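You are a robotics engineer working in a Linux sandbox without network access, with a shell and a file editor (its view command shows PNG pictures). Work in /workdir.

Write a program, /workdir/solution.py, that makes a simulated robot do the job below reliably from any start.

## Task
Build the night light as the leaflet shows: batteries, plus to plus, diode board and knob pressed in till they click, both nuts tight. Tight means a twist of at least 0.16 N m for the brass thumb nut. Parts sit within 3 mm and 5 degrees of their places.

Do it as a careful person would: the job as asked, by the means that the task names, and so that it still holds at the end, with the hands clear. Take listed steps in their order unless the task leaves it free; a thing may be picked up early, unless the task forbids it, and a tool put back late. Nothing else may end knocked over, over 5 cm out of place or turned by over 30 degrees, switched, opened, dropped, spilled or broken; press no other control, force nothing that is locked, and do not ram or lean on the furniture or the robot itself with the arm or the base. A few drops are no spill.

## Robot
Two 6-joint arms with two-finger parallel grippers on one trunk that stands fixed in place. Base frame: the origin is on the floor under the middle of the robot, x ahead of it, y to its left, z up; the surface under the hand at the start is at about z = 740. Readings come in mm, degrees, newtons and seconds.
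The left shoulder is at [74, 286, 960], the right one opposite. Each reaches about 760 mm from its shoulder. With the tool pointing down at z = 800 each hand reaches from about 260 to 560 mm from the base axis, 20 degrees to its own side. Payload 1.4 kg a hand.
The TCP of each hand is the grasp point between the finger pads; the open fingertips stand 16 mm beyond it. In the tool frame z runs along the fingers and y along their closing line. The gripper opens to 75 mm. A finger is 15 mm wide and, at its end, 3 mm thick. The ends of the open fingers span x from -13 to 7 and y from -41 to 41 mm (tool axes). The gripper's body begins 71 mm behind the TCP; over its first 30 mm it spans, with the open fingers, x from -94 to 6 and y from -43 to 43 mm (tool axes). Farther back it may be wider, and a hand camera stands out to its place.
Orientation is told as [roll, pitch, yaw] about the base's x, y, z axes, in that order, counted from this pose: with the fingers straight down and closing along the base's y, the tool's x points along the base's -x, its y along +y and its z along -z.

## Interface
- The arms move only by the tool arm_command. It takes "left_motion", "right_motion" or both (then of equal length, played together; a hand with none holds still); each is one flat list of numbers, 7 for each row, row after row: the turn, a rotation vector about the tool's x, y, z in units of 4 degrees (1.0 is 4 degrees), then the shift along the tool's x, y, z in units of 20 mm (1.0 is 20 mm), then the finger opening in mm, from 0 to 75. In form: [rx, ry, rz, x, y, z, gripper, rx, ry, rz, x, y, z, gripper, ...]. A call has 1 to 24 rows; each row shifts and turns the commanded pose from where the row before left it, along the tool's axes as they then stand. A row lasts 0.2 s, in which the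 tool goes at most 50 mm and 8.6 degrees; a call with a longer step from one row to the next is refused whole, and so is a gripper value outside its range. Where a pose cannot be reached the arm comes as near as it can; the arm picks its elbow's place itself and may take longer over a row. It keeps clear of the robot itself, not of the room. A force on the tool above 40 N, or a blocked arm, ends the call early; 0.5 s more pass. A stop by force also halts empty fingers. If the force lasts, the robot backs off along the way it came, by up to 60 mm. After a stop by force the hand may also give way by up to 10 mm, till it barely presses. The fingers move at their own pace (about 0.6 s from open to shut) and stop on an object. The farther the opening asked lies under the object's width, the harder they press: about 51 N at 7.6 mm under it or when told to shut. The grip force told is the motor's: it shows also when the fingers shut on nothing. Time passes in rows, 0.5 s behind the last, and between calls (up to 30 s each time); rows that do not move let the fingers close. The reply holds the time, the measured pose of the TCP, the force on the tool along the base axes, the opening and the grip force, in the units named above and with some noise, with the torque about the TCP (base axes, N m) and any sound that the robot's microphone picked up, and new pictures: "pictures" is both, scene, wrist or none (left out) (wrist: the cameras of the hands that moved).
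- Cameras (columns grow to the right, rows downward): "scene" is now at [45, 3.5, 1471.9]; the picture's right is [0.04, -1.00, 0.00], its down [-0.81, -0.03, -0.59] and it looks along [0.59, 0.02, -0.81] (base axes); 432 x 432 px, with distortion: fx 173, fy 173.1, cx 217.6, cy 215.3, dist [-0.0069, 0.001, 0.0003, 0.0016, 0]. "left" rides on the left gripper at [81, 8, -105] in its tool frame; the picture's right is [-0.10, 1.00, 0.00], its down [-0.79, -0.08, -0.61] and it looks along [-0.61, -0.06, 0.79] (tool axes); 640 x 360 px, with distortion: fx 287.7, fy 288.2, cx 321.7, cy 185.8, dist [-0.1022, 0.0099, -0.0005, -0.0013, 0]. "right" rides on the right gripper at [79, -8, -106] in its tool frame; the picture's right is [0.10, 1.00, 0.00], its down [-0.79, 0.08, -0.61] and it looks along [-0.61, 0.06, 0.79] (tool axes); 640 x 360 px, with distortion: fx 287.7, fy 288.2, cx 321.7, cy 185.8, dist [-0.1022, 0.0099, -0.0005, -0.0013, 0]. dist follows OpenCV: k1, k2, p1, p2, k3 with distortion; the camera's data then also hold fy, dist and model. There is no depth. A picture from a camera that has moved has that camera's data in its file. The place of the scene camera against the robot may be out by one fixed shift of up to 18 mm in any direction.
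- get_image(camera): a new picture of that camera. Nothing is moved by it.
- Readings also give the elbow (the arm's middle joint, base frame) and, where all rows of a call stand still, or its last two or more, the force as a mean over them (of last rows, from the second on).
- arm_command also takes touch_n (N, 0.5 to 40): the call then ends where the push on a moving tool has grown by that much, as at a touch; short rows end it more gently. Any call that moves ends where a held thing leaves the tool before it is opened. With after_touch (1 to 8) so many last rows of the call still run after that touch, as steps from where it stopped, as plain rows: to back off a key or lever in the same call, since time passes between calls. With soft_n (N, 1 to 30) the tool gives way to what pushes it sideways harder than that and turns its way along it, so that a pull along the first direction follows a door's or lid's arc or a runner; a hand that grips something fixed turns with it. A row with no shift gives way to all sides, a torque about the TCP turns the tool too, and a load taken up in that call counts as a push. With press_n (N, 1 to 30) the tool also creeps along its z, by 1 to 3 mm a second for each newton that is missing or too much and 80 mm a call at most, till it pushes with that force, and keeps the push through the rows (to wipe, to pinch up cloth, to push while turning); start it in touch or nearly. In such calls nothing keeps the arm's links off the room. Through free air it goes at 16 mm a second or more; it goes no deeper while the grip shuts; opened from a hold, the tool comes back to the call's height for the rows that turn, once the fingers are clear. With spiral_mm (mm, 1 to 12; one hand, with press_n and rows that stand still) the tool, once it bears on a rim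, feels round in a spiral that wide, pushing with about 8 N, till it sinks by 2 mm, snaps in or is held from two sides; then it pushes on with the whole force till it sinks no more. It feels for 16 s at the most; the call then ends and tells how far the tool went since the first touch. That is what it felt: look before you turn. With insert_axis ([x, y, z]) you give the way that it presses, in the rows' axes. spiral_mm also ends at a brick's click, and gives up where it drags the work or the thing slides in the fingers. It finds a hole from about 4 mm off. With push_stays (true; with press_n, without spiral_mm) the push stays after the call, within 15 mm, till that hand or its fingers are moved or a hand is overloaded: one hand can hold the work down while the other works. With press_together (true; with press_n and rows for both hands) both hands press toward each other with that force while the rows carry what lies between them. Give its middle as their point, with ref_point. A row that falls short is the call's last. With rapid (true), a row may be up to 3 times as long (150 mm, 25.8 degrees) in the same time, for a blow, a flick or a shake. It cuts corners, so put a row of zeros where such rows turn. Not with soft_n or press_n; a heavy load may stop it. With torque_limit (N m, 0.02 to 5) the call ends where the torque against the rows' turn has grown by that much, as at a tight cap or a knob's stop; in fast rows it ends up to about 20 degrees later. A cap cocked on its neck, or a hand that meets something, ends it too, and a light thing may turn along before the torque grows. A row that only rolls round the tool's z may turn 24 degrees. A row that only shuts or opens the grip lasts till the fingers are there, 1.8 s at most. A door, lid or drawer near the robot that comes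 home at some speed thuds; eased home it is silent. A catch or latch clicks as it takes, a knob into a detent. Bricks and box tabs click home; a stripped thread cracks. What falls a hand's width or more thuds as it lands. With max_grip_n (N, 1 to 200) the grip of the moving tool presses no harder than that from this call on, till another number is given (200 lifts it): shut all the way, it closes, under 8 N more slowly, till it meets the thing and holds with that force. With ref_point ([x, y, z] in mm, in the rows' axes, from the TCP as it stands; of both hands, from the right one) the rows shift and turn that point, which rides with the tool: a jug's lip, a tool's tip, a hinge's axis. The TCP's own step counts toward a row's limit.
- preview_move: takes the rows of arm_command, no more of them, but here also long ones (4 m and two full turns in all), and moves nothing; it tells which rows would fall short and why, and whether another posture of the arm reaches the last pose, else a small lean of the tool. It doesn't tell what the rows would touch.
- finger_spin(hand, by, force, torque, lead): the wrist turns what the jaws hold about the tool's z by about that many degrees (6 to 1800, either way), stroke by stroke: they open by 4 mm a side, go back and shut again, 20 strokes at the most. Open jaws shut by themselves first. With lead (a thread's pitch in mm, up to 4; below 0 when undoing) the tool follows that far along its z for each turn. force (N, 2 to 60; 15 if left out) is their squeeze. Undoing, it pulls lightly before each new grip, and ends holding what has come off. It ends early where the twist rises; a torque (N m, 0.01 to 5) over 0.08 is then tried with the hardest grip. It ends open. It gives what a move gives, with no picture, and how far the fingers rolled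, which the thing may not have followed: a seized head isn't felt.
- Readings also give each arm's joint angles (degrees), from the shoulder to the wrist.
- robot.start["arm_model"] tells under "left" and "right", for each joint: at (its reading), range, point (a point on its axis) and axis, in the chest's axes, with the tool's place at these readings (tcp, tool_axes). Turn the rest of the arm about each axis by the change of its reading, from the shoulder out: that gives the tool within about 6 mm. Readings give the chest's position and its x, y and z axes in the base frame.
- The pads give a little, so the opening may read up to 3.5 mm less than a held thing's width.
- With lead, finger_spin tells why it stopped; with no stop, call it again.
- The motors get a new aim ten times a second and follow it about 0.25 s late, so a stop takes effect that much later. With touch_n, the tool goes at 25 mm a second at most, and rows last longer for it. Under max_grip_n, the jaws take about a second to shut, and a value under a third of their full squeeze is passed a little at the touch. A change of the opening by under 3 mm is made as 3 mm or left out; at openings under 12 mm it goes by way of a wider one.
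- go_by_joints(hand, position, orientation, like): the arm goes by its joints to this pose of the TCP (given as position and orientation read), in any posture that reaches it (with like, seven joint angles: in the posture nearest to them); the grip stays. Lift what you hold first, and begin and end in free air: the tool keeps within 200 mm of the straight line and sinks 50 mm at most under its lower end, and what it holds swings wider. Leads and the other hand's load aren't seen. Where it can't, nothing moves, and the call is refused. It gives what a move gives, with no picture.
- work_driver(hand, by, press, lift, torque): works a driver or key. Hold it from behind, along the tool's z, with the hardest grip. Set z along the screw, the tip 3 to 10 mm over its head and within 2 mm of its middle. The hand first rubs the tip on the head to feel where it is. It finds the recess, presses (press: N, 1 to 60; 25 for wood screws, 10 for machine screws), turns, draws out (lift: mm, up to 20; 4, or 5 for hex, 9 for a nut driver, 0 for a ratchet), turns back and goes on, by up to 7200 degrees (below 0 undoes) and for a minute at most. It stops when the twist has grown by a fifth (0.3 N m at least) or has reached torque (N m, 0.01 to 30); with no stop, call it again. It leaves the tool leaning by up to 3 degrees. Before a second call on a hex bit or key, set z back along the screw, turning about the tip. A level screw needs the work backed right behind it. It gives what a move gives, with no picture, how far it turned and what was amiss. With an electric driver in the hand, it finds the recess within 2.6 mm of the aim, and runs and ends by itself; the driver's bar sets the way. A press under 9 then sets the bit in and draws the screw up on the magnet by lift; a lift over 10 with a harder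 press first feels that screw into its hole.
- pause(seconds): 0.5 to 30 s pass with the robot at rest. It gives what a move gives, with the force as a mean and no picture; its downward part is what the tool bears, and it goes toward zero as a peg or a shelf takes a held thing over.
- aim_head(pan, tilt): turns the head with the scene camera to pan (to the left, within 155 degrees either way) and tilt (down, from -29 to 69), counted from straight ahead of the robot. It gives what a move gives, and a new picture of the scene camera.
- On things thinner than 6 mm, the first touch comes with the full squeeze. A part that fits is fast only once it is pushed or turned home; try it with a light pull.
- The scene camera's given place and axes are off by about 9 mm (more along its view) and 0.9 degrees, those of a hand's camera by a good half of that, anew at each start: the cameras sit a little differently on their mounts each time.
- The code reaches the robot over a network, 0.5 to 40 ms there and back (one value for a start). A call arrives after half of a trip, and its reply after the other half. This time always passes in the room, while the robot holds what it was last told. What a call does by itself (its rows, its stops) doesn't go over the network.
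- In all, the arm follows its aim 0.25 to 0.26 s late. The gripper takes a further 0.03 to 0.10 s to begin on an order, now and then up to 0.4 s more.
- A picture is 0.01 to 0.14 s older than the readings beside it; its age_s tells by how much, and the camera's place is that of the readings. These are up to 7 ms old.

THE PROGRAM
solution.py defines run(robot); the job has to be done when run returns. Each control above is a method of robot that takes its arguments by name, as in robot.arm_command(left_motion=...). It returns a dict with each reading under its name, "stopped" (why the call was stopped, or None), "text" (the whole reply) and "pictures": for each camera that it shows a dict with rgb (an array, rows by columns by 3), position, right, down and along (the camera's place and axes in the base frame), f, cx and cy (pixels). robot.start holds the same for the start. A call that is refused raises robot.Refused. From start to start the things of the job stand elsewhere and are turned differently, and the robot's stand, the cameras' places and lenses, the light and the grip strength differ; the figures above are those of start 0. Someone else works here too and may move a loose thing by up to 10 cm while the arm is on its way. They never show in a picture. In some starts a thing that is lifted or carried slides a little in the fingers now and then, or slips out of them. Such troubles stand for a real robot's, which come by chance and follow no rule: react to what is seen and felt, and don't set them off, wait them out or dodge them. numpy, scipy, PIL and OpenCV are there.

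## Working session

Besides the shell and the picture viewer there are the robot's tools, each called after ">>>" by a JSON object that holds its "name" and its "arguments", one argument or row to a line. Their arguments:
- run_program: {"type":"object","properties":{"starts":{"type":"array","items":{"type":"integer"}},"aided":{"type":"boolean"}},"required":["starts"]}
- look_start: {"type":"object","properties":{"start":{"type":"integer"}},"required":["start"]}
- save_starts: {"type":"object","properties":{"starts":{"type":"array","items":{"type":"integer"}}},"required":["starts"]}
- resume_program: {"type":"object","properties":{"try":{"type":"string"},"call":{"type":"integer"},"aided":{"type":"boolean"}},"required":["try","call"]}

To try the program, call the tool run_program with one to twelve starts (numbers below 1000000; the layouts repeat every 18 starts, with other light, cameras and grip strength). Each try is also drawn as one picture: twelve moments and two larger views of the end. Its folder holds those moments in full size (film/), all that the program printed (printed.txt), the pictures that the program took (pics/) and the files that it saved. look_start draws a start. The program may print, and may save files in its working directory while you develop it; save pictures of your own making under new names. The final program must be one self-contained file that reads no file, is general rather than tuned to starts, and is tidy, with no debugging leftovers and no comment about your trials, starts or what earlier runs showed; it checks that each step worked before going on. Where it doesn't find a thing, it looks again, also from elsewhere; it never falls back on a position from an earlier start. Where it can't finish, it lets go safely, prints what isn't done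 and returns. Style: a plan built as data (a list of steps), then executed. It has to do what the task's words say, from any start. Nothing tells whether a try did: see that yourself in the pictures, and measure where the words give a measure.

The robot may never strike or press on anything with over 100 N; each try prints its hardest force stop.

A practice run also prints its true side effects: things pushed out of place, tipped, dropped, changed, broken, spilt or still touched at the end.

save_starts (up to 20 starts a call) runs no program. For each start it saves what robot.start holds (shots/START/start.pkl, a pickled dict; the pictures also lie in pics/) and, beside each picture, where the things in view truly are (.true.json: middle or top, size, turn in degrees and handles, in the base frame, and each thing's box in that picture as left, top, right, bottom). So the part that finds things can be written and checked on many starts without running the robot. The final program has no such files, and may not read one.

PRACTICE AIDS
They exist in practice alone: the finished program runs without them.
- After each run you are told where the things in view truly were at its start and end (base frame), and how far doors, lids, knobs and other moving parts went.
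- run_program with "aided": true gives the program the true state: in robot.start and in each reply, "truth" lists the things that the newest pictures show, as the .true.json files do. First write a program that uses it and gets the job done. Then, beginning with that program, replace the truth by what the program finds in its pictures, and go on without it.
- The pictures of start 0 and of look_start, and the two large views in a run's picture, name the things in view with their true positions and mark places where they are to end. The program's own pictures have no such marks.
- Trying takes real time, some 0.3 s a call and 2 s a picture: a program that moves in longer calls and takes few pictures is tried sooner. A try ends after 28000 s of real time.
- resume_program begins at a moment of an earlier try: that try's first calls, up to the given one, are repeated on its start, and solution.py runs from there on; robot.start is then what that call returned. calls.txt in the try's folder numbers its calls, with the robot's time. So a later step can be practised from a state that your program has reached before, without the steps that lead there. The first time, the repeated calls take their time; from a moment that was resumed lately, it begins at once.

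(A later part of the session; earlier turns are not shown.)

```bash
cd /workdir; cat src/m4*.py
```

```text
# ------------------------------------------------------------------ belief

class Belief:
    """Error-state Kalman filter. Its members own a slice of the state each."""

    SIZE = 200

    def __init__(self):
        self.P = np.zeros((self.SIZE, self.SIZE))
        self.members, self.used = [], 0

    def enrol(self, member, count):
        self.members.append(member)
        self.used += count
        return slice(self.used - count, self.used)

    def reset(self, slot, covariance):
        self.P[slot, :] = self.P[:, slot] = 0
        self.P[slot, slot] = covariance

    @contextlib.contextmanager
    def supposing(self):
        """Whatever is learnt within this context is forgotten after it."""
        saved = [(owner, {name: value.copy() if isinstance(value, np.ndarray) else value for name, value in vars(owner).items()})
                 for owner in (self, *self.members)]
        yield
        for owner, state in saved:
            vars(owner).update(state)

    def absorb(self, linearise, information, gradient):
        """Takes in a quadratic cost on a deviation; linearise() gives the deviation and its Jacobian."""
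        total = np.zeros(self.SIZE)
        for _ in range(3):
            deviation, A = linearise()
            gain = self.P @ A.T @ np.linalg.inv(np.eye(len(A)) + information @ A @ self.P @ A.T)
            step = -gain @ (gradient + information @ (deviation - A @ total)) - total
            total += step
            for member in self.members:
                member.correct(step[member.slot])
        self.P -= gain @ information @ A @ self.P
        self.P = (self.P + self.P.T) / 2


class Thing:
    """A thing whose pose is known relative to its holder: an arm, another thing or the room."""

    def __init__(self, belief, kind):
        self.belief, self.kind, self.name = belief, kind, kind.name
        self.holder, self.local, self.known = None, np.eye(4), False
        self.slot = belief.enrol(self, 6)

    @property
    def pose(self):
        return self.local if self.holder is None else self.holder.pose @ self.local

    @property
    def position(self):
        return self.pose[:3, 3]

    def correct(self, step):
        self.local = self.local @ from_twist(step)

    def twists(self):
        """How the state's errors move the thing in the room."""
        out = np.zeros((6, Belief.SIZE)) if self.holder is None else self.holder.twists()
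        out[:, self.slot] += adjoint(self.pose)
        return out

    def noise(self, sigma, frame):
        A = adjoint(inverse(self.pose) @ (pose(self.position) if frame is None else frame)) * sigma
        if self.kind.spins is not None:
            A[3 + self.kind.spins] = 0
        return A @ A.T

    def put(self, T, sigma, holder=None, frame=None):
        """Sets the pose, with errors sigma in the given frame (the room's axes by default)."""
        self.holder, self.known = holder, True
        self.local = T if holder is None else inverse(holder.pose) @ T
        self.belief.reset(self.slot, self.noise(sigma, frame))

    def forget(self):
        """Leaves the pose as a mere hint of where to look."""
        self.local, self.holder, self.known = self.pose, None, False

    def loosen(self, sigma, frame=None):
        self.belief.P[self.slot, self.slot] += self.noise(sigma, frame)


def camera_pose(picture):
    left, _, right = np.linalg.svd(np.array([picture[k] for k in ("right", "down", "along")]).T)
    T = pose(picture["position"])
    T[:3, :3] = left @ right
    return T


class ArmModel:
    """Where an arm's tool and camera truly are, given the motors' readings."""

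    OFFSET, SAG, MOUNT, LENS, SLACK, STANCE = (slice(a, b) for a, b in itertools.pairwise((0, 6, 10, 16, 19, 25, 31)))
    SIGMA = np.array([0.5, 0.25, 0.2, 2.7, 1.8, 2.7, 0.03, 0.06, 0.25, 0.3, 3, 3, 6, 0.5, 0.4, 0.4, 0.4, 1.5, 1.5])
    SLACK_SIGMA = np.array([0.13, 0.08, 0.1, 0.13, 0.13, 0.13])
    BACKLASH = np.array([0.17, 0.07, 0.05, 0.11, 0.12, 0.11])

    def __init__(self, belief, side, reply, picture):
        self.belief, self.side, self.sign = belief, side, 1 if side == "left" else -1
        self.slot, self.errors = belief.enrol(self, 31), np.zeros(31)
        self.errors[self.SAG] = 0.05, 0.1, 0.8, 0.5
        # However far the joints are off, the tool's place reads about right in the middle of the arm's range.
        self.middle = at(400, 300 * self.sign, 850)
        home = joints_for(self.sign, self.middle @ DOWN)
        tool, points, axes = chain(self.sign, home)
        self.errors[self.STANCE] = *(tool - chain(self.sign, home + self.bias(home))[0])[:3, 3], 0, -0.55, 0
        spread = np.eye(31)
        spread[self.STANCE][:3, self.OFFSET] = -RAD * np.cross(axes, tool[:3, 3] - points).T
        spread *= np.r_[self.SIGMA, self.SLACK_SIGMA, 1.5, 1.5, 1.5, 0.2, 0.3, 0]
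        belief.reset(self.slot, spread @ spread.T)
        self.mount = inverse(read_pose(reply, side)) @ camera_pose(picture)
        self.motors = joints_for(self.sign, read_pose(reply, side))
        self.lag, self.opening = np.zeros(6), reply[side + "_opening"]

    def correct(self, step):
        self.errors += step

    def bias(self, motors):
        """True joint angles less the motors' angles, apart from the backlash."""
        out = self.errors[self.OFFSET] + self.errors[self.SLACK]
        out[1:5] += self.errors[self.SAG] * weight_torques(self.sign, motors)
        return out

    @property
    def stance(self):
        """How the whole arm is displaced."""
        return self.middle @ from_twist(self.errors[self.STANCE]) @ inverse(self.middle)

    def chain(self, joints):
        """The tool's pose and the joints' points and axes, for true joint angles."""
        (tool, points, axes), T = chain(self.sign, joints), self.stance
        return T @ tool, moved(T, points), axes @ T[:3, :3].T

    def joints_for(self, T):
        """True joint angles for tool poses."""
        return joints_for(self.sign, inverse(self.stance) @ T)

    @property
    def joints(self):
        return self.motors + self.bias(self.motors) - self.BACKLASH * self.lag

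    @property
    def pose(self):
        return self.chain(self.joints)[0]

    @property
    def eye(self):
        """The camera's pose in the tool's frame."""
        return self.mount @ from_twist(self.errors[self.MOUNT])

    @property
    def camera(self):
        return self.pose @ self.eye

    @property
    def lens(self):
        return self.errors[self.LENS]

    def twists(self):
        _, points, axes = self.chain(self.joints)
        screws = np.c_[RAD * np.cross(points, axes), axes].T
        out = np.zeros((6, Belief.SIZE))
        own = out[:, self.slot]
        own[:, self.OFFSET] = own[:, self.SLACK] = screws
        own[:, self.SAG] = screws[:, 1:5] * weight_torques(self.sign, self.motors)
        own[:, self.STANCE] = adjoint(self.middle)
        return out

    def camera_twists(self):
        """How the state's errors move the camera and change its lens."""
        out = np.r_[self.twists(), np.zeros((3, Belief.SIZE))]
        own = out[:, self.slot]
        own[:6, self.MOUNT] = adjoint(self.camera)
        own[6:, self.LENS] = np.eye(3)
        return out

    def strain(self, degrees):
        """Allows for the arm having been bent by a load."""
        index = np.arange(Belief.SIZE)[self.slot][self.SLACK]
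        self.belief.P[index, index] += degrees ** 2

    def take_reading(self, reply, command=None):
        """Follows the motors; the play in a joint is partly drawn anew when it moves."""
        motors = joints_for(self.sign, read_pose(reply, self.side))
        travel = abs(motors - self.motors)
        self.lag = np.clip(self.lag + np.where(travel > 0.08, motors - self.motors, 0) / 0.2, -1, 1)
        if command is not None:
            self.lag = np.where(travel > 1, np.clip((command - motors) * 2, -1, 1), self.lag)
        keep = np.exp(-travel.max() / 25) * np.where(travel > 0.08, 0.9, 0.99)
        index = np.arange(Belief.SIZE)[self.slot][self.SLACK]
        self.errors[self.SLACK] *= keep
        P = self.belief.P
        P[index, :] *= keep[:, None]
        P[:, index] *= keep
        P[index, index] += (1 - keep ** 2) * self.SLACK_SIGMA ** 2
        self.motors, self.opening = motors, reply[self.side + "_opening"]


# ------------------------------------------------------------------ vision

def sample(image, pixels, how=cv2.INTER_LINEAR):
    pixels = np.asarray(pixels, np.float32)
    flat = pixels.reshape(-1, pixels.shape[-2], 2)
    return cv2.remap(image, flat, None, how).reshape(pixels.shape[:-1] + image.shape[2:])


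def hidden(points, eye, T, solids, margin=-0.4):
    """Which points lie behind boxes, given in the frame T, as seen from the eye."""
    back = inverse(T)
    start = moved(back, points)[:, None]
    ray = moved(back, eye) - start
    ray = np.where(abs(ray) < 1e-9, 1e-9, ray)
    a, b = (solids[:, 0] - margin - start) / ray, (solids[:, 1] + margin - start) / ray
    enter, leave = np.minimum(a, b).max(2), np.maximum(a, b).min(2)
    return ((enter < leave) & (leave > 0.02) & (enter < 1)).any(1)


class Fingers:
    """An arm's fingers, as a thing of exactly known pose."""

    name = "fingers"

    def __init__(self, arm):
        edges = finger_edges(arm.opening)
        self.kind = Kind("fingers", [lambda eye: edges], [box((0, 0), (0, 0), (0, 0))])
        self.pose_of, self.twists = (lambda: arm.pose), arm.twists

    @property
    def pose(self):
        return self.pose_of()


class View:
    """One picture. It is valid until its camera moves."""

    def __init__(self, source, picture, things):
        self.source, self.picture, self.things = source, picture, things
        self.rgb = picture["rgb"]
        self.smooth = cv2.GaussianBlur(self.rgb.astype(np.float32), (0, 0), 0.8)
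        self.slopes = [cv2.Sobel(self.smooth, cv2.CV_32F, dx, 1 - dx, scale=1 / 8) for dx in (1, 0)]
        self.draw_mask()

    def draw_mask(self):
        """Marks the pixels that show the room rather than the gripper."""
        self.free = np.ones(self.rgb.shape[:2], np.uint8)
        if isinstance(self.source, ArmModel):
            body = np.array([(x, y, -56) for x in (-98, 7) for y in (-50, 0, 50)] + [(7, -50, -70), (7, 50, -70)])
            for corners in [body] + [c for way in (1, -1) for c in finger_corners(self.source.opening, way)]:
                pixels = self.project(moved(inverse(self.source.eye), corners))
                cv2.fillConvexPoly(self.free, cv2.convexHull(pixels.round().astype(np.int32)), 0)
            self.free[-60:] = 0
            self.free = cv2.erode(self.free, np.ones((9, 9)))

    def project(self, points, lens_change=0):
        """Pixels of points in the camera's frame."""
        zoom, right, down = self.source.lens + lens_change
        p = self.picture
        k1, k2, p1, p2, k3 = p["dist"]
        depth = np.maximum(points[..., 2], 0.45 * np.hypot(points[..., 0], points[..., 1]) + 1)
        x, y = points[..., 0] / depth, points[..., 1] / depth
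        r = x * x + y * y
        bend = 1 + r * (k1 + r * (k2 + r * k3))
        return np.stack([p["f"] * (1 + zoom / 100) * (x * bend + 2 * p1 * x * y + p2 * (r + 2 * x * x)) + p["cx"] + right,
                         p["fy"] * (1 + zoom / 100) * (y * bend + 2 * p2 * x * y + p1 * (r + 2 * y * y)) + p["cy"] + down], -1)

    def pixels(self, points):
        return self.project(moved(inverse(self.source.camera), points))

    def shows(self, pixels, margin=4):
        return ((pixels > margin) & (pixels < np.array(self.free.shape[::-1]) - 1 - margin)).all(-1)

    def open_to(self, points, but=None):
        """Which points of the room are in plain sight."""
        pixels = self.pixels(points)
        good = self.shows(pixels)
        good[good] = self.free[tuple(pixels[good].round().astype(int).T[::-1])] > 0
        eye = self.source.camera[:3, 3]
        for other in self.things:
            if other.known and other is not but and good.any():
                margin = 1.3 if other.holder is self.source else -0.4
                good[good] = ~hidden(points[good], eye, other.pose, other.kind.solids, margin)
        return good

    def visible_edges(self, thing, relative):
        eye = inverse(relative)[:3, 3]
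        edges = thing.kind.edges(eye)
        if not isinstance(thing, Fingers):
            edges = edges[self.open_to(moved(self.source.camera @ relative, edges[:, :3]), but=thing)]
            if thing.kind.spins is None:
                edges = edges[~hidden(edges[:, :3], eye, np.eye(4), thing.kind.solids)]
        return edges

    def prominence(self, thing):
        """How much of a thing shows, and from how near."""
        relative = inverse(self.source.camera) @ thing.pose
        return len(self.visible_edges(thing, relative)) / np.linalg.norm(relative[:3, 3])

    def outline(self, edges, relative, lens_change):
        """Pixels of edge samples and their outward normals in the picture."""
        here, ahead, outside = (self.project(moved(relative, edges[:, :3] + 0.05 * step), lens_change)
                                for step in (0, edges[:, 3:6], edges[:, 6:9]))
        normals = unit((ahead - here)[:, ::-1] * (1, -1))
        return here, normals * np.where((normals * (outside - here)).sum(1) < 0, -1, 1)[:, None]

    def contrast(self, pixels, normals, colours, how=cv2.INTER_LINEAR):
        """How steeply the colours fall off along the normals."""
        return -sum((sample(slope, pixels, how) * colours).sum(-1) * normals[..., k] for k, slope in enumerate(self.slopes))

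    def slide(self, pixels, normals, colours, reach, swing):
        """Shifts and turns an outline in the picture to where it meets the most contrast."""
        pick = slice(None, None, 1 + len(pixels) // 120)
        centre = pixels.mean(0)
        radius = np.linalg.norm(pixels - centre, axis=1).max()
        steps = np.arange(-int(reach / 2), int(reach / 2) + 1) * 2.0
        shifts = np.stack(np.meshgrid(steps, steps), -1).reshape(-1, 1, 2)
        best, count = (-np.inf, pixels), min(6, int(swing * RAD * radius / 3))
        for angle in np.arange(-count, count + 1) * swing / max(count, 1):
            placed = (pixels - centre) @ rz(angle)[:2, :2].T + centre
            score = np.clip(self.contrast(placed[pick] + shifts, normals[pick], colours[pick]), -3, 7).mean(1)
            score -= 0.3 * ((shifts ** 2).sum((1, 2)) / reach ** 2 + (angle / swing) ** 2)
            if score.max() > best[0]:
                best = score.max(), placed + shifts[score.argmax()]
        return best[1]

    def snap(self, pixels, normals, colours, reach):
        """The nearest strong edge along each normal, and its strength."""
        offsets = np.arange(-reach - 0.5, reach + 0.6, 0.5)
        slope = self.contrast(pixels[:, None] + normals[:, None] * offsets[:, None],
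                              normals[:, None], colours[:, None], cv2.INTER_CUBIC)
        before, mid, after = slope[:, :-2], slope[:, 1:-1], slope[:, 2:]
        peaks = np.where((mid >= before) & (mid > after), mid, 0) * np.exp(-0.5 * (offsets[1:-1] / reach) ** 2)
        k = np.arange(len(pixels)), peaks.argmax(1)
        offset = offsets[1:-1][k[1]] + 0.25 * (before[k] - after[k]) / np.minimum(before[k] - 2 * mid[k] + after[k], -1e-6)
        return pixels + normals * np.clip(offset, -reach - 1, reach + 1)[:, None], peaks[k]

    def relation(self, thing):
        """The thing's pose in the camera, and how the state's errors change it and the lens."""
        A = self.source.camera_twists()
        A[:6] = adjoint(inverse(thing.pose)) @ (thing.twists() - A[:6])
        return inverse(self.source.camera) @ thing.pose, A

    def fit(self, thing):
        """Fits a thing's edges near where it is believed to be; None if too little of it shows."""
        start, A = self.relation(thing)
        prior = 2 * A @ self.source.belief.P @ A.T
        edges = self.visible_edges(thing, start)
        if len(edges) < 14:
            return None

        def distances(change, points, targets, normals):
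            def across(c):
                return ((self.project(moved(start @ from_twist(c), points), c[6:]) - targets) * normals).sum(1)
            errors = across(change)
            return errors, np.array([(across(change + 1e-3 * e) - errors) / 1e-3 for e in np.eye(9)]).T

        change = np.zeros(9)
        pixels, normals = self.outline(edges, start, 0)
        J = distances(change, edges[:, :3], pixels, normals)[1]
        spread = 2.2 * np.sqrt(((J @ prior) * J).sum(1).max())
        reaches = [r for r in (7, 4.5) if r < spread] + [3, 2]
        if spread > 6:
            reaches.insert(0, None)
        for reach in reaches:
            relative = start @ from_twist(change)
            edges = self.visible_edges(thing, relative)
            if len(edges) < 14:
                return None
            pixels, normals = self.outline(edges, relative, change[6:])
            if reach is None:
                swing = min(12.0, 2 * np.sqrt(np.diag(prior)[3:6].max())) + 0.1
                targets, trust = self.slide(pixels, normals, edges[:, 9:], min(spread, 50), swing), np.ones(len(edges))
            else:
                targets, strength = self.snap(pixels, normals, edges[:, 9:], reach)
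                trust = np.where(strength > 1.5, np.minimum(strength / 6, 1), 0)
            scale, bloat = 0.15 * (reach or 40) + 0.1, 0.0
            for _ in range(3):
                errors, J = distances(change, edges[:, :3], targets, normals)
                weights = trust / (1 + ((errors - bloat) / scale) ** 2) / (0.3 ** 2 * max(1, len(edges) / 40))
                # Blur moves all edges in or out by a common amount, which is left open.
                common = weights / (weights.sum() + 0.35 ** -2)
                weighted = J * weights[:, None] - np.outer(weights, common @ J)
                information, gradient = J.T @ weighted, errors @ weighted
                step = -prior @ np.linalg.solve(np.eye(9) + information @ prior, gradient - information @ change) - change
                change, gradient, errors = change + step, gradient + information @ step, errors + J @ step
                bloat = common @ errors
        matched = (trust > 0) & (abs(errors - bloat) < 0.8)
        # The model's size and squareness are only so good, which matters for small things.
        blur = 0.4 / np.linalg.norm(edges[:, :3] - edges[:, :3].mean(0), axis=1).max()
        depth = np.r_[inverse(relative)[:3, 3] * blur, np.zeros(6)]
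        flaws = np.outer(depth, depth) + np.diag(np.r_[[0.08] * 3, [0.3 * blur / RAD] * 3, 0, 0, 0] ** 2)
        soften = np.linalg.inv(np.eye(9) + information @ flaws)
        return Fit(start @ from_twist(change), self.source.lens + change[6:], soften @ information, soften @ gradient,
                   matched.mean(), matched.sum(), np.sqrt(max(-change @ gradient, 0)))

    def track(self, thing, slip=None, frame=None, least=0.55, only_slips=False):
        """Corrects the belief by this picture. True if the thing is there, False if not, None if out of sight.

        Where that explains the picture better, the thing is taken to have slipped, by about slip in the frame.
        """
        belief, best = self.source.belief, None
        before, seen = belief.P.copy(), None
        for scale in (0,) if slip is None else (0, 0.25, 1):
            if scale:
                thing.loosen(np.multiply(slip, scale), frame)
            found = self.fit(thing)
            if found:
                seen = False
                if found.surprise < 5 and found.share >= least and (not best or found.count > 1.04 * best[0].count + 3):
                    best = found, scale, belief.P.copy()
            belief.P[:] = before
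            if best and best[0].share > 0.94:
                break
        note(f"    [{CALLS[0]}] {thing.name} {bool(best) or seen}", best and f"{best[0].share:.2f}/{best[0].count}/{best[0].surprise:.1f} slip {best[1]}", "" if best or not found else f"{found.share:.2f}/{found.count}/{found.surprise:.1f}")  # dbg
        if best and (best[1] or not only_slips):
            belief.P[:] = best[2]
            self.accept(thing, best[0])
        return True if best else seen

    def accept(self, thing, found):
        def linearise():
            relative, A = self.relation(thing)
            return np.r_[to_twist(inverse(found.relative) @ relative), self.source.lens - found.lens], A
        self.source.belief.absorb(linearise, found.information, found.gradient)


class Fit:
    """The outcome of fitting an edge model: the pose in the camera and the cost around it."""

    def __init__(self, relative, lens, information, gradient, share, count, surprise):
        self.relative, self.lens, self.information, self.gradient = relative, lens, information, gradient
        self.share, self.count, self.surprise = share, count, surprise
```

```bash
cd /workdir; cat src/m5*.py src/m6*.py
```

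```text
# -------------------------------------------------------------------- arms

class Arm(ArmModel):
    """Drives one arm in joint space, making up for its calibration errors and its friction."""

    def __init__(self, robot, belief, side):
        super().__init__(belief, side, robot.start, robot.start["pictures"][side])
        self.robot, self.reply = robot, robot.start
        self.command, self.grip, self.load, self.adrift = self.motors.copy(), 75.0, None, True
        self.droop = np.array([0.0, -0.3, 0.25, -0.2, 0.0, 0.0])
        self.friction = np.array([0.35, 1.3, 0.9, 1.1, 1.15, 0.95])
        self.kick = np.array([self.friction * 1.5] * 2)
        self.heard, self.parked, self.grasp, self.way_out = "", False, None, UP

    def anchor(self):
        """Makes the robot's commanded pose known again. The hand has to be in free air."""
        self.take_reading(self.reply)
        self.reply = self.robot.go_by_joints(hand=self.side, position=list(self.reply[self.side + "_position"]),
                                             orientation=list(self.reply[self.side + "_orientation"]))
        self.command, self.adrift = self.motors.copy(), False
        self.take_reading(self.reply)

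    def motors_for(self, joints):
        return joints - self.bias(joints - self.errors[self.OFFSET])

    def room(self, T, sink=10.0):
        """Degrees left to the nearest joint limit, or to the stand, at tool poses of any leading shape."""
        motors = self.joints_for(T) - self.bias(self.motors)
        return np.fmin(joint_room(motors), stand_gap(self.sign, motors, sink) / 2)

    def play(self, commands, grip=None, picture=False, **options):
        """Sends joint commands as rows; one row each, unless the step is too long for one."""
        self.grip = self.grip if grip is None else float(np.clip(grip, 0, 75))
        rows, last, longest = [], self.command, 3 if options.get("rapid") else 1
        for command in np.clip(commands, JOINT_LOW - (5, 8, 12, 1.7, 5, 1.7), JOINT_HIGH + (5, 4, 5, 1.7, 5, 1.7)):
            for count in itertools.count(1):
                poses = chain(self.sign, np.linspace(last, command, count + 1))[0]
                steps = np.array([to_twist(inverse(a) @ b) for a, b in zip(poses, poses[1:])])
                if (np.linalg.norm(steps.reshape(-1, 2, 3), axis=2) < np.array([48, 8.4]) * longest).all():
                    break
            rows += [[*(step[3:] / 4), *(step[:3] / 20), self.grip] for step in steps]
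            last = command
        for first in range(0, len(rows), 24):
            motion = [float(v) for row in rows[first:first + 24] for v in row]
            shot = "wrist" if picture and first + 24 >= len(rows) else "none"
            self.reply = self.robot.arm_command(**{self.side + "_motion": motion}, pictures=shot, **options)
            self.heard += self.reply["text"]
            if self.reply["stopped"] or "out of reach" in self.reply["text"]:
                self.lose_command()
                raise Trouble(f"the {self.side} arm has stopped short: {self.reply['stopped'] or 'out of reach'}")
        self.command = last
        self.take_reading(self.reply, self.command - self.droop)

    def lose_command(self):
        self.take_reading(self.reply)
        self.command, self.adrift = self.motors.copy(), True

    def follow(self, path, extra=0, learn=True, **options):
        """Follows true joint angles, leading each joint by its friction. Extra is added to the commands."""
        targets = np.array([self.motors_for(q) for q in path])
        commands, last, way = [], self.motors - self.BACKLASH * self.lag, np.zeros(6)
        run = np.zeros(6)
        for target in targets:
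            step = target - last
            moving = abs(step) > 0.06
            run = np.where(moving, np.where(step * way > 0, run, 0) + abs(step), run)
            way, last = np.where(moving, np.sign(step), way), np.where(moving, target, last)
            held = np.where(way == 0, self.motors, target + self.BACKLASH * way)
            commands.append(held + self.droop + self.friction * way)
        if self.load and self.load.kind in STAGES:
            extra = np.array([self.bearing(q, self.chain(q)[0][:3, 3], (0, 0, BASE_WEIGHT)) for q in path])
        commands = np.array(commands) + extra
        self.play([*commands, commands[-1]], **options)
        if learn:
            miss = np.where(run > 0.4, np.clip(held - self.motors, -0.8, 0.8), 0)
            self.droop += 0.5 * miss
            self.friction += 0.15 * miss * way

    def straight(self, goal, step=10.0, start=None):
        """True joint angles along a straight line of the tool."""
        start = self.pose if start is None else start
        twist = to_twist(inverse(start) @ goal)
        count = int(max(np.linalg.norm(twist[:3]), np.linalg.norm(twist[3:]) * 4) / step) + 1
        path = self.joints_for(np.array([start @ from_twist(twist * (k + 1) / count) for k in range(count)]))
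        if joint_room(path - self.bias(self.motors)).min() < -1.5:
            raise Trouble(f"the {self.side} arm does not reach that far")
        return path

    def glide(self, goal, step=10.0, **options):
        self.follow(self.straight(goal, step), **options)

    def back_out(self):
        """Draws the hand out of whatever it is in."""
        for distance in (50, 30, 15):
            goal = shifted(self.pose, self.way_out * distance)
            if self.room(goal) > 0 and goal[2, 3] < TABLE_Z + 200:
                self.glide(goal, step=7, learn=False)
                break
        self.way_out = UP

    def resting(self):
        """The command under which the joints stay where they are without any strain."""
        return self.motors + self.droop

    def nudge(self, change, **options):
        """Moves joints by fractions of a degree with one short pulse, and learns how hard that has to be."""
        way = np.sign(change) * (abs(change) > 0.035)
        size, index = np.minimum(abs(change), 0.6), ((way > 0).astype(int), np.arange(6))
        rest, before = self.resting(), self.motors
        self.play([rest + way * (self.kick[index] + 1.8 * size), rest], rapid=True, **options)
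        self.kick[index] += abs(way) * 1.3 * np.clip(size - way * (self.motors - before), -0.3, 0.25)
        self.kick = np.clip(self.kick, 0.7 * self.friction, 2.6 * self.friction)

    def correction(self, points, targets, joints):
        """The change of some joints that takes points of the tool to targets, and the miss that would be left."""
        _, origins, axes = self.chain(self.joints)
        J = RAD * np.cross(axes, points[:, None] - origins).transpose(0, 2, 1) * np.isin(np.arange(6), joints)
        rise = float(1 in joints)
        A = np.r_[J[:, :2].reshape(-1, 6), rise * J[:, 2].mean(0)[None]]
        wanted = np.r_[(targets - points)[:, :2].ravel(), rise * (targets - points)[:, 2].mean()]
        change = np.linalg.solve(A.T @ A + np.diag([1e-3, 1e-3, 1e-3, 0.02, 0.02, 0.05]), A.T @ wanted)
        return change, np.linalg.norm(J[:, :2, 3:] @ change[3:], axis=1).max()

    def set_grip(self, opening, **options):
        self.play([self.command] * 2, grip=opening, **options)

    def shut(self, force):
        """Shuts the fingers with at most so much force, and waits for them."""
        self.play([self.resting()] * 2, grip=0, max_grip_n=force)
        for _ in range(4):
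            before = self.opening
            self.set_grip(0)
            if abs(before - self.opening) < 0.5 and self.reply[self.side + "_grip_force"] > min(force / 2, 20):
                break

    def holds(self):
        """Whether the shut fingers stand as far apart as the last grasp should leave them."""
        return abs(self.opening - self.grasp.width + 1) < min(3 + abs(self.grasp.lean) / 5, self.opening + 1)

    def bearing(self, joints, point, force):
        """What to add to the joint commands for the tool to press with a force at a point."""
        _, origins, axes = self.chain(joints)
        return (axes * np.cross(point - origins, force)).sum(1) / 1000 / STIFFNESS


# ---------------------------------------------------------------- planning

TIP = np.array([1.5, 0.0, 16.3])
RELAY_COST = 7.0
WALL = Kind("leaflet", [], [box((25, 300), (-900, 900), (0, 60)), box((60, 300), (-900, 900), (0, 400))])


def hand_spheres(opening):
    """Centres and radii of spheres that cover the hand, in the tool's frame."""
    spheres = []
    for z, back, thick in ((14.8, -3, 3), (9, -8, 4.2), (1, -15, 5.5), (-10, -25, 7.5), (-22, -36, 11), (-36, -50, 17)):
        radius = thick / 2
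        for x in np.linspace(7 - radius, back + radius * 0.4, int((7 - back) / (thick + 1)) + 2):
            spheres += [(x, way * (opening / 2 + radius), z, radius) for way in (1, -1)]
    wide = max(50, opening / 2 + 28) - 17
    spheres += [(x, y, -66, 19) for x in (-82, -58, -34, -10) for y in np.linspace(-wide, wide, 5)]
    spheres += [(-44, 0, z, 32) for z in (-100, -130)] + [(-44, 0, -180, 52), (80, 0, -107, 28), (30, 0, -118, 14)]
    return np.array(spheres)


def load_spheres(solids, in_tool, pitch=12):
    """Spheres that cover the boxes of a held part, in the tool's frame."""
    spheres = []
    for low, high in solids:
        radius = min(high - low) / 2
        ticks = [np.linspace(a + radius, b - radius, int((b - a - 2 * radius) / pitch + 0.99) + 1) for a, b in zip(low, high)]
        spheres += [(*moved(in_tool, p), radius) for p in itertools.product(*ticks)]
    return np.array(spheres)


def clearance(tools, spheres, things, table=True):
    """For each tool pose, the least gap between the spheres and the things or the table."""
    tools = np.reshape(tools, (-1, 4, 4))
    centres = spheres[:, :3] @ tools[:, :3, :3].transpose(0, 2, 1) + tools[:, None, :3, 3]
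    gaps = centres[..., 2] - TABLE_Z if table else np.full(centres.shape[:2], 99.0)
    for thing in things:
        if thing.known:
            local = moved(inverse(thing.pose), centres)
            solids = thing.kind.solids
            near = np.maximum(thing.kind.low - local, local - thing.kind.high).max(-1) < spheres[:, 3] + 30
            outside = np.maximum(solids[:, 0] - local[near][:, None], local[near][:, None] - solids[:, 1])
            gap = np.linalg.norm(np.maximum(outside, 0), axis=-1) + np.minimum(outside.max(-1), 0)
            gaps[near] = np.minimum(gaps[near], gap.min(-1, initial=99))
    return np.minimum((gaps - spheres[:, 3]).min(1), 30)


def between(start, goal, step=1.0):
    """Joint angles from one posture to another, about 30 mm or 7 degrees times step apart."""
    count = int((abs(goal - start) / (3.5, 4, 5, 6, 7, 7.5)).max() / step) + 1
    return np.linspace(start, goal, count + 1)[1:]


def raised(sign, joints, height):
    """A posture with the tool so much higher, drawn back and tipped outward as far as need be."""
    tool = chain(sign, joints)[0]
    outward = unit((tool[:3, 3] - shoulder(sign)) * (1, 1, 0))
    for effort in range(12):
        T = shifted(tool, (0, 0, height) - outward * 8 * effort)
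        T[:3, :3] = pose(turn=np.cross(outward, (0, 0, 2.5 * effort)))[:3, :3] @ T[:3, :3]
        q = joints_for(sign, T)
        if joint_room(q) > 4:
            return q
    return joints


def route(arm, goal, things):
    """A path of true joint angles to the goal that keeps the hand and its load clear."""
    spheres = hand_spheres(max(arm.opening, arm.grip))
    if arm.load:
        spheres = np.r_[spheres, load_spheres(arm.load.kind.solids, arm.load.local)]
        things = [thing for thing in things if arm.load not in (thing, thing.holder)]
    start, best = arm.joints, None
    ends = arm.chain(np.array([start, goal]))[0]
    end_gaps = clearance(ends, spheres, things)
    for up, down in sorted(itertools.product((0, 30, 70, 120, 180), repeat=2), key=sum):
        corners = [start, raised(arm.sign, start, up), raised(arm.sign, goal, down), goal]
        legs = [(a, b) for a, b in zip(corners, corners[1:]) if abs(a - b).max() > 0.01] or [(start, goal)]
        path = np.concatenate([between(a, b, 0.5) for a, b in legs])
        tools = arm.chain(path)[0]
        away = np.linalg.norm(tools[:, None, :3, 3] - ends[:, :3, 3], axis=2)
        wanted = np.minimum((end_gaps - 2 + 0.2 * away).min(1), 25)
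        spare = (clearance(tools, spheres, things) - wanted).min()
        spare = min(spare, 5 * stand_gap(arm.sign, path - arm.bias(arm.motors), 8).min())
        if best is None or spare > best[0]:
            best = spare, legs
        if spare >= 0:
            break
    if best[0] < -15:
        raise Trouble(f"there is no free way for the {arm.side} arm")
    return np.concatenate([between(a, b, 0.8 if arm.load else 1.0) for a, b in best[1]])


class Grasp:
    """A pose of the tool in a part's frame, with the part's width between the pads.

    The part is drawn out upward, or along the fingers if slanted. Only exact grasps serve to seat it.
    """

    def __init__(self, tip, yaw, tilt, width, cost=0.0, lean=0.0, exact=True, slanted=False):
        lifted = np.add(tip, (0, 0, 5.4 * abs(np.sin(tilt * RAD))))
        self.square = at(*lifted, yaw) @ DOWN @ ry(tilt) @ pose(-TIP)
        self.tool = at(*lifted, yaw) @ rx(lean) @ DOWN @ ry(tilt) @ pose(-TIP)
        self.away = -self.tool[:3, 2] if slanted else UP
        self.width, self.exact, self.lean = width, exact, lean
        self.cost = cost + abs(tilt) / 12 + (tilt / 30) ** 2 + abs(lean) / 2

    def bearing(self, point):
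        """The angle from the fingers' direction at which the hand's camera sees a point of the part."""
        x, _, z = moved(inverse(self.tool), point) - (80, 0, -105)
        return np.arctan2(-x, z) / RAD


def grasps_for(kind):
    """All the ways in which a kind of part may be taken."""
    sides, tilts = (0, 180), (0, -10, 10, -20, 20, -30, 30, -40, 40)
    if kind in STAGES:
        return [Grasp((x, 0, SLATE_TOP + 1), yaw, tilt, 58, abs(x) / 10) for x in (0, -15, 15) for yaw in sides for tilt in tilts]
    if kind in LAYERS:
        grasps = [Grasp((x, 0, 2), yaw, tilt, 58, abs(x) / 40)
                  for x in (0, -40, 40, -55, 55, -70, 70, -85, 85, -100, 100) for yaw in sides for tilt in tilts]
        for grasp in grasps:
            bearing = min((grasp.bearing((x, 0, LAYER)) for x in (-POST_X, POST_X)), key=lambda angle: abs(angle - 28))
            grasp.exact = 9 < bearing < 51 and abs(grasp.tool[0, 3]) < 95
            grasp.cost += 2.5 * (bearing > 35)
        grasps += [Grasp((x, 0, 2), yaw, tilt, 58, 2 + abs(x) / 20, lean, exact=False)
                   for x in (0, -50, 50) for yaw in sides for tilt in tilts[:5] for lean in (-9, 9)]
        if kind is not TOP:
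            grasps += [Grasp((x, y, 2), yaw, tilt, 25, 4 + abs(y) / 10, exact=False, slanted=True)
                       for x in (-104.5, 104.5) for y in (0, -12, 12) for yaw in (-90, 90) for tilt in tilts + (-50, 50)]
        return grasps
    if kind is DIODE:
        return [Grasp((x, 0, 2.5), yaw, tilt, 42, abs(x) / 10, exact=abs(x) < 20)
                for x in (0, -12, 12, -35, 35) for yaw in sides for tilt in tilts]
    if kind is BATTERY:
        return [Grasp((x, 0, -3.5), yaw, tilt, 14, abs(x) / 20, exact=abs(x) < 18)
                for x in (0, -13, 13, -20, 20) for yaw in sides for tilt in tilts]
    if kind in (NUT, KNOB):
        height, width, steepest = (4, 23.5, 0) if kind is NUT else (2.5, 20, 20)
        return [Grasp((0, 0, height), yaw, tilt, width, exact=abs(tilt) <= steepest, slanted=abs(tilt) > 20)
                for yaw in range(0, 360, 15) for tilt in tilts + (-48, 48)]
    top = kind.solids[:, 1, 2].max()
    return [Grasp((0, 0, top - (17 if abs(lean) < 5 else 12)), yaw, tilt, 4, lean=lean)
            for yaw in sides for tilt in tilts[:7] for lean in (0, -3, 3, -6, 6, -9, 9, -12, 12, -16, 16)]


def approach(part_pose, grasp, tool, distances):
    """Tool poses at some distances from a grasp, along its way in."""
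    return np.array([part_pose @ shifted(tool, grasp.away * d) for d in distances])


def reach_costs(arm, poses, grasps, placing, lift=28):
    """For each pose of a part and each grasp, the cost of being near the arm's limits; infinite beyond them."""
    tools = np.array([grasp.square if placing else grasp.tool for grasp in grasps])
    above = tools.copy()
    above[:, :3, 3] += [grasp.away * lift for grasp in grasps]
    poses = np.reshape(poses, (-1, 1, 4, 4))
    room = np.minimum(arm.room(poses @ tools, 50 if placing else 10), arm.room(poses @ above))
    return np.where(room > 3, 0.3 * np.maximum(14 - room, 0), np.inf)


def nut_tool(place, yaws, height=0.0):
    """Tool poses that hold a nut at a height over its place, for places and yaws of any leading shape."""
    return place @ hinge((0, 0, height + 4.5), 2, np.asarray(yaws, float)) @ DOWN @ pose(-TIP)


def sweeps(arm, places, things=()):
    """For each place of a nut, the yaw from which the arm can turn it on, and by how many degrees."""
    yaws = np.arange(0, 360, 10)
    tools = nut_tool(places[:, None], yaws)
    free = arm.room(tools, 25) > 8
    if things:
        free &= clearance(tools, hand_spheres(44), things).reshape(free.shape) > 3
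    run, runs = np.zeros(len(places)), []
    for column in np.tile(free, 2).T:
        run = (run + 1) * column
        runs.append(run)
    return np.argmax(runs, 0) * 10.0, np.clip(np.max(runs, 0) - 1, 0, 22) * 10


def crowding(part_pose, grasp, tool, gap, things):
    """The cost of the open hand being near other things on its way to a grasp; infinite if it hits them."""
    tools = approach(part_pose, grasp, tool, (2.5, 14, 28))
    spare = clearance(tools, hand_spheres(min(grasp.width + 2 * gap, 75)), things).min()
    return np.inf if spare < -3 else max(3 - spare, 0) + 6 * max(0.5 - spare, 0)


class Move:
    """One carry: who takes a part how, how wide the fingers open for it, and where it goes."""

    def __init__(self, arm, grasp, gap, goal, cost, final=True):
        self.arm, self.grasp, self.gap, self.goal, self.cost, self.final = arm, grasp, gap, goal, cost, final

    def likeness(self, arm, tool):
        """A cost for taking the part in much the same way again."""
        change = to_twist(inverse(self.grasp.tool) @ tool)
        return 4.0 * (arm is self.arm) * np.exp(-(change ** 2).sum() / 25 ** 2)


class Planner:
    """Finds the carry that takes a part to one of its goals, or to a spot from which it can get there."""

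    def __init__(self, arms, part, things, failures=()):
        self.arms, self.part = arms, part
        self.others = [thing for thing in things if thing is not part]
        self.grasps = grasps_for(part.kind)
        self.own = np.array([grasp.cost for grasp in self.grasps])
        self.gaps = np.zeros((len(arms), len(self.grasps)))
        self.taking = np.array([reach_costs(arm, part.pose, self.grasps, False)[0] for arm in arms]) + self.own
        around = things if part.kind in STAGES else self.others
        for a, g in np.argwhere(np.isfinite(self.taking)):
            cost, self.gaps[a, g] = min((crowding(part.pose, self.grasps[g], self.grasps[g].tool, gap, around) + extra, gap)
                                        for gap, extra in ((8, 0), (5, 1), (3.2, 3)))
            self.taking[a, g] += cost + sum(failure.likeness(arms[a], self.grasps[g].tool) for failure in failures)

    def reach(self, poses, lift=28, exact=False):
        """Costs by arm, pose and grasp of holding the part there."""
        usable = np.flatnonzero([grasp.exact or not exact for grasp in self.grasps])
        costs = np.full((len(self.arms), len(poses), len(self.grasps)), np.inf)
        for arm, table in zip(self.arms, costs):
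            table[:, usable] = reach_costs(arm, poses, [self.grasps[g] for g in usable], True, lift)
        return costs

    def estimate(self, goals, lift=28):
        """For each goal, roughly the cost of getting the part there, be it in one carry or in two."""
        costs = self.reach(goals, lift, True) + self.turning(goals)
        relay = np.inf if self.part.kind in PANES else RELAY_COST + min(self.taking.min(), 30)
        return (costs + np.minimum(self.taking, self.own + relay)[:, None]).min((0, 2))

    def turning(self, goals):
        """Costs by arm and goal of the strokes that a nut needs there."""
        if self.part.kind is not NUT:
            return 0
        spans = np.array([sweeps(arm, goals)[1] for arm in self.arms])[..., None]
        return np.where(spans >= 60, 1200 / np.maximum(spans, 1) - 5, np.inf)

    def placing(self, goals, lift):
        """Costs by arm, goal and grasp, with the clearance at the goals."""
        costs = self.reach(goals, lift, True) + self.turning(goals)
        for n, g in np.argwhere(np.isfinite(costs).any(0)):
            costs[:, n, g] += crowding(goals[n], self.grasps[g], self.grasps[g].square, 2, self.others)
        return costs

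    def move(self, costs, goals, final):
        a, n, g = np.unravel_index(costs.argmin(), costs.shape)
        return Move(self.arms[a], self.grasps[g], self.gaps[a, g], goals[n], costs[a, n, g], final)

    def plan(self, goals, lift, spots):
        """Spots is called for the poses in which the part could be laid down on the way."""
        placing = self.placing(goals, lift)
        best = self.move(self.taking[:, None] + placing, goals, True)
        if best.cost > RELAY_COST and self.part.kind not in PANES:
            spots = spots()
            reach = self.reach(spots)
            first = self.taking[:, None] + reach
            second = (reach + self.own + placing.min(1)[:, None]).min((0, 2))
            detour = np.linalg.norm(spots[:, :3, 3] - (self.part.position + goals[0][:3, 3]) / 2, axis=1) / 200
            totals = first.min((0, 2)) + second + detour + RELAY_COST
            for n in totals.argsort()[:200]:
                if not totals[n] < best.cost:
                    break
                move = self.move(first[:, n:n + 1], spots[n:n + 1], False)
                if crowding(spots[n], move.grasp, move.grasp.square, 5, self.others) < 1:
                    best, best.cost = move, totals[n]
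        if not np.isfinite(best.cost):
            raise Trouble(f"no arm can take the {self.part.name} to its place")
        return best
```

```bash
cd /workdir; cat src/m7*.py
```

```text
# --------------------------------------------------------------- searching

SEARCH_X, SEARCH_Y, CELL, TILE = np.arange(0, 900, 2.0), np.arange(-840, 840, 2.0), 2.0, 60
PANE_SLOTS = [at(x, y, 6) for x in (-66, 62) for y in (20, 95)]
BOARDS = [PANE_BOARD, FRAME_BOARD]
FLAT_KINDS = STAGES + BOARDS
MISTAKEN_TURNS = {**dict.fromkeys(STAGES, (0, 180)), PANE_BOARD: (0, 90, 180, 270), FRAME_BOARD: (0, 90)}


def edge_maps(view, height, colours, pool):
    """For each colour and each of 16 outward directions, how well the top view shows such an edge."""
    grid = np.stack(np.meshgrid(SEARCH_X, SEARCH_Y, [height], indexing="ij"), -1)[:, :, 0]
    eye, pixels = view.source.camera[:3, 3], view.pixels(grid)
    seen = (sample(view.free, pixels) > 0) & view.shows(pixels) & (np.linalg.norm(grid - eye, axis=2) < 1.7 * (eye[2] - height))
    top, maps = sample(view.smooth, pixels), []
    for colour in colours:
        slopes = [cv2.Sobel(top @ colour.astype(np.float32), cv2.CV_32F, dx, 1 - dx, scale=1 / 8) for dx in (0, 1)]
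        for angle in np.arange(16) * np.pi / 8:
            c, s = np.float32(np.cos(angle)), np.float32(np.sin(angle))
            fall = np.maximum(-c * slopes[0] - s * slopes[1] - abs(c * slopes[1] - s * slopes[0]), 0)
            fall = cv2.dilate(fall / (fall + 5) * seen, np.ones((2 * pool + 1,) * 2))
            maps.append(np.where(seen, fall, np.float32(0.25))[::pool, ::pool])
    return np.array(maps), seen[::pool, ::pool]


def sightings(view, kind, level):
    """Scores and poses at which a kind of thing, lying flat on a level, matches the picture."""
    size = np.linalg.norm(kind.high[:2])
    pool = 1 + (size > 80) + (size > 150)
    cell, height, eye = CELL * pool, level + min(kind.high[2] - kind.low[2], 16) / 2, view.source.camera[:3, 3]
    colours = np.unique(np.concatenate([kind.edges(np.array([x, 0, 300])) for x in (-300, 300)])[:, 9:], axis=0)
    maps, seen = edge_maps(view, height, colours, pool)
    pad = int(size / cell) + 12
    maps, found = np.pad(maps, ((0, 0), (pad, pad + TILE), (pad, pad + TILE)), constant_values=0.25), []
    near = cv2.dilate(seen.astype(np.uint8), np.ones((pad // 2,) * 2))
    for i, j in itertools.product(range(int(160 / cell), int(760 / cell), TILE), range(0, seen.shape[1], TILE)):
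        if not near[i:i + TILE, j:j + TILE].any():
            continue
        corner = np.array([SEARCH_X[0] + i * cell, SEARCH_Y[0] + j * cell])
        middle, yaws, scores = corner + TILE * cell / 2, range(0, 1 if kind.spins == 2 else 360, 4 if size > 40 else 10), []
        for yaw in yaws:
            T = at(*middle, level - kind.low[2], yaw)
            edges = kind.edges(moved(inverse(T), eye))
            edges = edges[np.linspace(0, len(edges) - 1, 70).astype(int)]
            points, outward = moved(T, edges[:, :3]), edges[:, 6:9] @ T[:3, :3].T
            points = eye + (points - eye) * ((height - eye[2]) / (points[:, 2:] - eye[2]))
            cells = ((points[:, :2] - middle) / cell).round().astype(int).clip(-pad, pad) + (pad + i, pad + j)
            layers = 16 * (edges[:, 9:] @ colours.T).argmax(1) + np.round(np.arctan2(outward[:, 1], outward[:, 0]) * 8 / np.pi) % 16
            scores.append(sum(maps[k, a:a + TILE, b:b + TILE] for k, (a, b) in zip(layers.astype(int), cells)) / len(edges))
        best, turns = np.max(scores, 0), np.argmax(scores, 0)
        for a, b in np.argwhere((best == cv2.dilate(best, np.ones((11, 11)))) & (best > 0.36)):
            found.append((best[a, b], at(*(corner + cell * np.array([a, b])), level - kind.low[2], yaws[turns[a, b]])))
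    return [(score, T) for score, T in found if kind.spins != 2 or brassy(view, T) == (kind is NUT)]


def brassy(view, T):
    """Whether a round part at T has the colour of brass."""
    colours = sample(view.smooth, view.pixels(moved(T, flat_edges(circle(6.5), 9, DARK)[None, :, :3])))
    return np.median(colours @ (0.4, 0, -1)) > 10


def underside(kind):
    """Points of a kind of thing on which it may rest."""
    if kind.spins == 2:
        points = circle(kind.high[0])[0]
    else:
        spans = [[np.linspace(a, b, int((b - a) / 3) + 2) for a, b in zip(low[:2], high[:2])]
                 for low, high in kind.solids if low[2] == kind.low[2]]
        points = np.array([p for span in spans for p in itertools.product(*span)])
    return np.c_[points * (1, 0.1 if kind.spins == 0 else 1), np.full(len(points), kind.low[2])]


def heights(points, things):
    """The height of the table, or of the things on it, under points."""
    out = np.full(len(points), TABLE_Z)
    for thing in things:
        if thing.known:
            local = moved(inverse(thing.pose), points)[:, None, :2]
            solids = thing.kind.solids
            inside = ((local > solids[:, 0, :2]) & (local < solids[:, 1, :2])).all(2)
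            out = np.maximum(out, np.where(inside, solids[:, 1, 2] + thing.position[2], 0).max(1))
    return out


def rests(kind, T, supports):
    """The poses in which a thing may have come to rest at about T, each with its errors."""
    middle, points = (kind.low + kind.high) / 2, underside(kind)
    centre = moved(T, middle)
    flat = at(*centre[:2], heights(centre[None], [] if kind in FLAT_KINDS else supports)[0] - kind.low[2], yaw_of(T))
    if kind in FLAT_KINDS:
        return [(flat, (5, 5, 0.1, 0.05, 0.05, 3))]
    floor, planes, found = heights(moved(flat, points), supports), [], []
    if kind not in LAYERS:
        planes, found = [np.array([0, 0, flat[2, 3] + kind.low[2]])], [(flat, (4, 4, 0.3, 0.2, 0.2, 3))]
    for lean in ((0, 0), (3, 0), (-3, 0), (0, 3), (0, -3)):
        plane = linprog((*lean, 1), -np.c_[points[:, :2], np.ones(len(points))], -floor,
                        bounds=[(-0.8, 0.8), (0, 0) if kind.spins == 0 else (-0.8, 0.8), (None, None)]).x
        if all(abs((plane - other) * (1, 1, 0.03)).max() > 0.05 for other in planes):
            planes.append(plane)
    for slope_x, slope_y, height in planes:
        rest = flat @ ry(-np.arctan(slope_x) / RAD) @ rx(np.arctan(slope_y) / RAD)
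        rest[:3, 3] = np.r_[centre[:2] - rest[:2, :3] @ middle, height - kind.low[2]]
        loose = min(0.2 + tilt_of(rest) / 8, 1)
        found.append((rest, (4, 4, 0.3 + 1.5 * loose, 0.2 + 4 * loose, 0.2 + 4 * loose, 3)))
    return found


class Search:
    """Finds things in a series of pictures."""

    def __init__(self, belief, things):
        self.belief, self.things, self.shots, self.matches = belief, things, [], {}

    def add(self, view):
        self.shots.append((view, view.source.reply, view.source.lag))

    def find_all(self, wanted, arms):
        """Looks for several things, and leaves the arms' models at their present readings."""
        lags = [arm.lag for arm in arms]
        for thing in wanted:
            thing.forget()
        for thing in wanted:
            self.find(thing)
        for arm, lag in zip(arms, lags):
            arm.take_reading(arm.reply)
            arm.lag = lag

    def recall(self, index):
        """Puts the arm's model back to where a picture was taken."""
        view, reply, lag = self.shots[index]
        view.source.take_reading(reply)
        view.source.lag = lag
        return view

    def guesses(self, kind):
        """The best matches, grouped by their places, each with the picture that it comes from."""
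        level = TABLE_Z + (0 if kind in FLAT_KINDS else 11 if kind in LAYERS else 4)
        for index in range(len(self.shots)):
            if (kind, index) not in self.matches:
                self.matches[kind, index] = [(score, T, index) for score, T in sightings(self.recall(index), kind, level)]
        matches = [match for index in range(len(self.shots)) for match in self.matches[kind, index]]
        known = [thing for thing in self.things if thing.known and thing.holder is None]
        boards = [thing for thing in known if thing.kind in BOARDS]
        taken = [thing for thing in known if kind in FLAT_KINDS or thing not in boards and thing.kind not in PANES]
        rear, groups = max([board.position[0] + 220 for board in boards], default=np.inf), []
        for match in sorted(matches, key=lambda match: -match[0])[:300]:
            place = match[1][:3, 3]
            near = [group for group in groups if np.linalg.norm(group[0][1][:3, 3] - place) < 8 + np.linalg.norm(kind.high[:2]) / 8]
            if near:
                near[0].append(match)
            elif place[0] < rear and heights(place[None], taken)[0] == TABLE_Z:
                groups.append([match])
        return sorted(groups, key=lambda group: -group[0][0] - 0.2 * sum(max(match[0] - 0.5, 0) for match in group))

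    def suppose(self, thing, T, sigma, first=None, sighted=None):
        """Puts a thing at T, or where it was sighted in one picture, and follows it through the pictures.

        Gives the number of edge samples that match, and the number of those that do not.
        """
        thing.put(T, sigma)
        if first is not None:
            view = self.recall(first)
            thing.loosen((40, 40, 0, 0, 0, 8) if thing.kind in FLAT_KINDS else (20, 20, 3, 6, 6, 8))
            relative = inverse(view.source.camera) @ sighted
            sight = np.r_[inverse(relative)[:3, 3] / 6, np.zeros(6)]
            near = 2 + np.linalg.norm(thing.kind.high[:2]) / 50
            doubt = np.diag(np.r_[near, near, near, 90, 90, 4, 99, 99, 99] ** 2) + np.outer(sight, sight)
            view.accept(thing, Fit(relative, view.source.lens.copy(), np.linalg.inv(doubt), np.zeros(9), 0, 0, 0))
        tally, shown = np.zeros(2), [self.recall(index).prominence(thing) for index in range(len(self.shots))]
        for count, index in enumerate(sorted(np.flatnonzero(shown), key=lambda index: (index != first, -shown[index]))):
            view = self.recall(index)
            found = view.fit(thing)
            if found and found.surprise < 5 and found.share > 0.5:
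                view.accept(thing, found)
                tally += found.count, found.count / found.share - found.count
            elif found:
                tally[1] += found.count / max(found.share, 0.1)
            if count > 1 and tally[1] > 2 * tally[0]:
                break
        return tally

    def weigh(self, thing, options):
        """For each option of suppose: the tally, the option and the pose that it leads to."""
        outcomes = []
        for option in options:
            with self.belief.supposing():
                outcomes.append((self.suppose(thing, *option), option, thing.pose))
            note(f"      try {to_twist(option[0])} -> {to_twist(outcomes[-1][2])} {outcomes[-1][0]}")  # dbg
        return outcomes

    def candidates(self, thing):
        """Outcomes for ever more of the places where a thing may be."""
        kind, boards = thing.kind, [other for other in self.things if other.kind in BOARDS]
        if kind in PANES:
            taken = [other.position for other in self.things if other.known and other.kind in PANES]
            places = [boards[0].pose @ slot for slot in PANE_SLOTS if boards[0].known]
            yield self.weigh(thing, [(T, (2, 3, 0.5, 1, 1, 1.5)) for T in places if all(np.linalg.norm(T[:3, 3] - p) > 20 for p in taken)])
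            return
        groups, turns = self.guesses(kind), MISTAKEN_TURNS.get(kind, (0,))
        for place, rank in sorted(itertools.product(range(5), range(3)), key=lambda pair: pair[0] + 1.5 * pair[1]):
            for _, T, index in groups[place][rank:rank + 1] if place < len(groups) else []:
                sighted = self.weigh(thing, [(*rest, index, T @ rz(turn)) for turn in turns for rest in rests(kind, T @ rz(turn), boards)[:2]])
                tally, _, T = max(sighted, key=merit)
                if tally[0] > tally[1]:
                    rested = self.weigh(thing, [rest for turn in turns for rest in rests(kind, T @ rz(turn), boards)])
                    uneven = np.ptp(heights(moved(T, underside(kind) * 1.3), boards)) > 0
                    yield rested + [(tally * (0.95, 1), *rest) for tally, *rest in sighted if uneven]

    def find(self, thing):
        """Looks for a thing in all pictures; it is known afterwards if it is there."""
        best = np.zeros(2), None, None
        for outcomes in self.candidates(thing):
            best = max([best, *outcomes], key=merit)
            if best[0][0] > 3.5 * best[0][1] + 60:
                break
        if best[0][0] > 1.8 * best[0][1] + 15:
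            self.suppose(thing, *best[1])
        note(f"  found {thing.name} {thing.known} {to_twist(thing.pose)} {best[0]}")  # dbg
        self.tally = best[0]  # dbg


def merit(outcome):
    return outcome[0] @ (1, -1)
```

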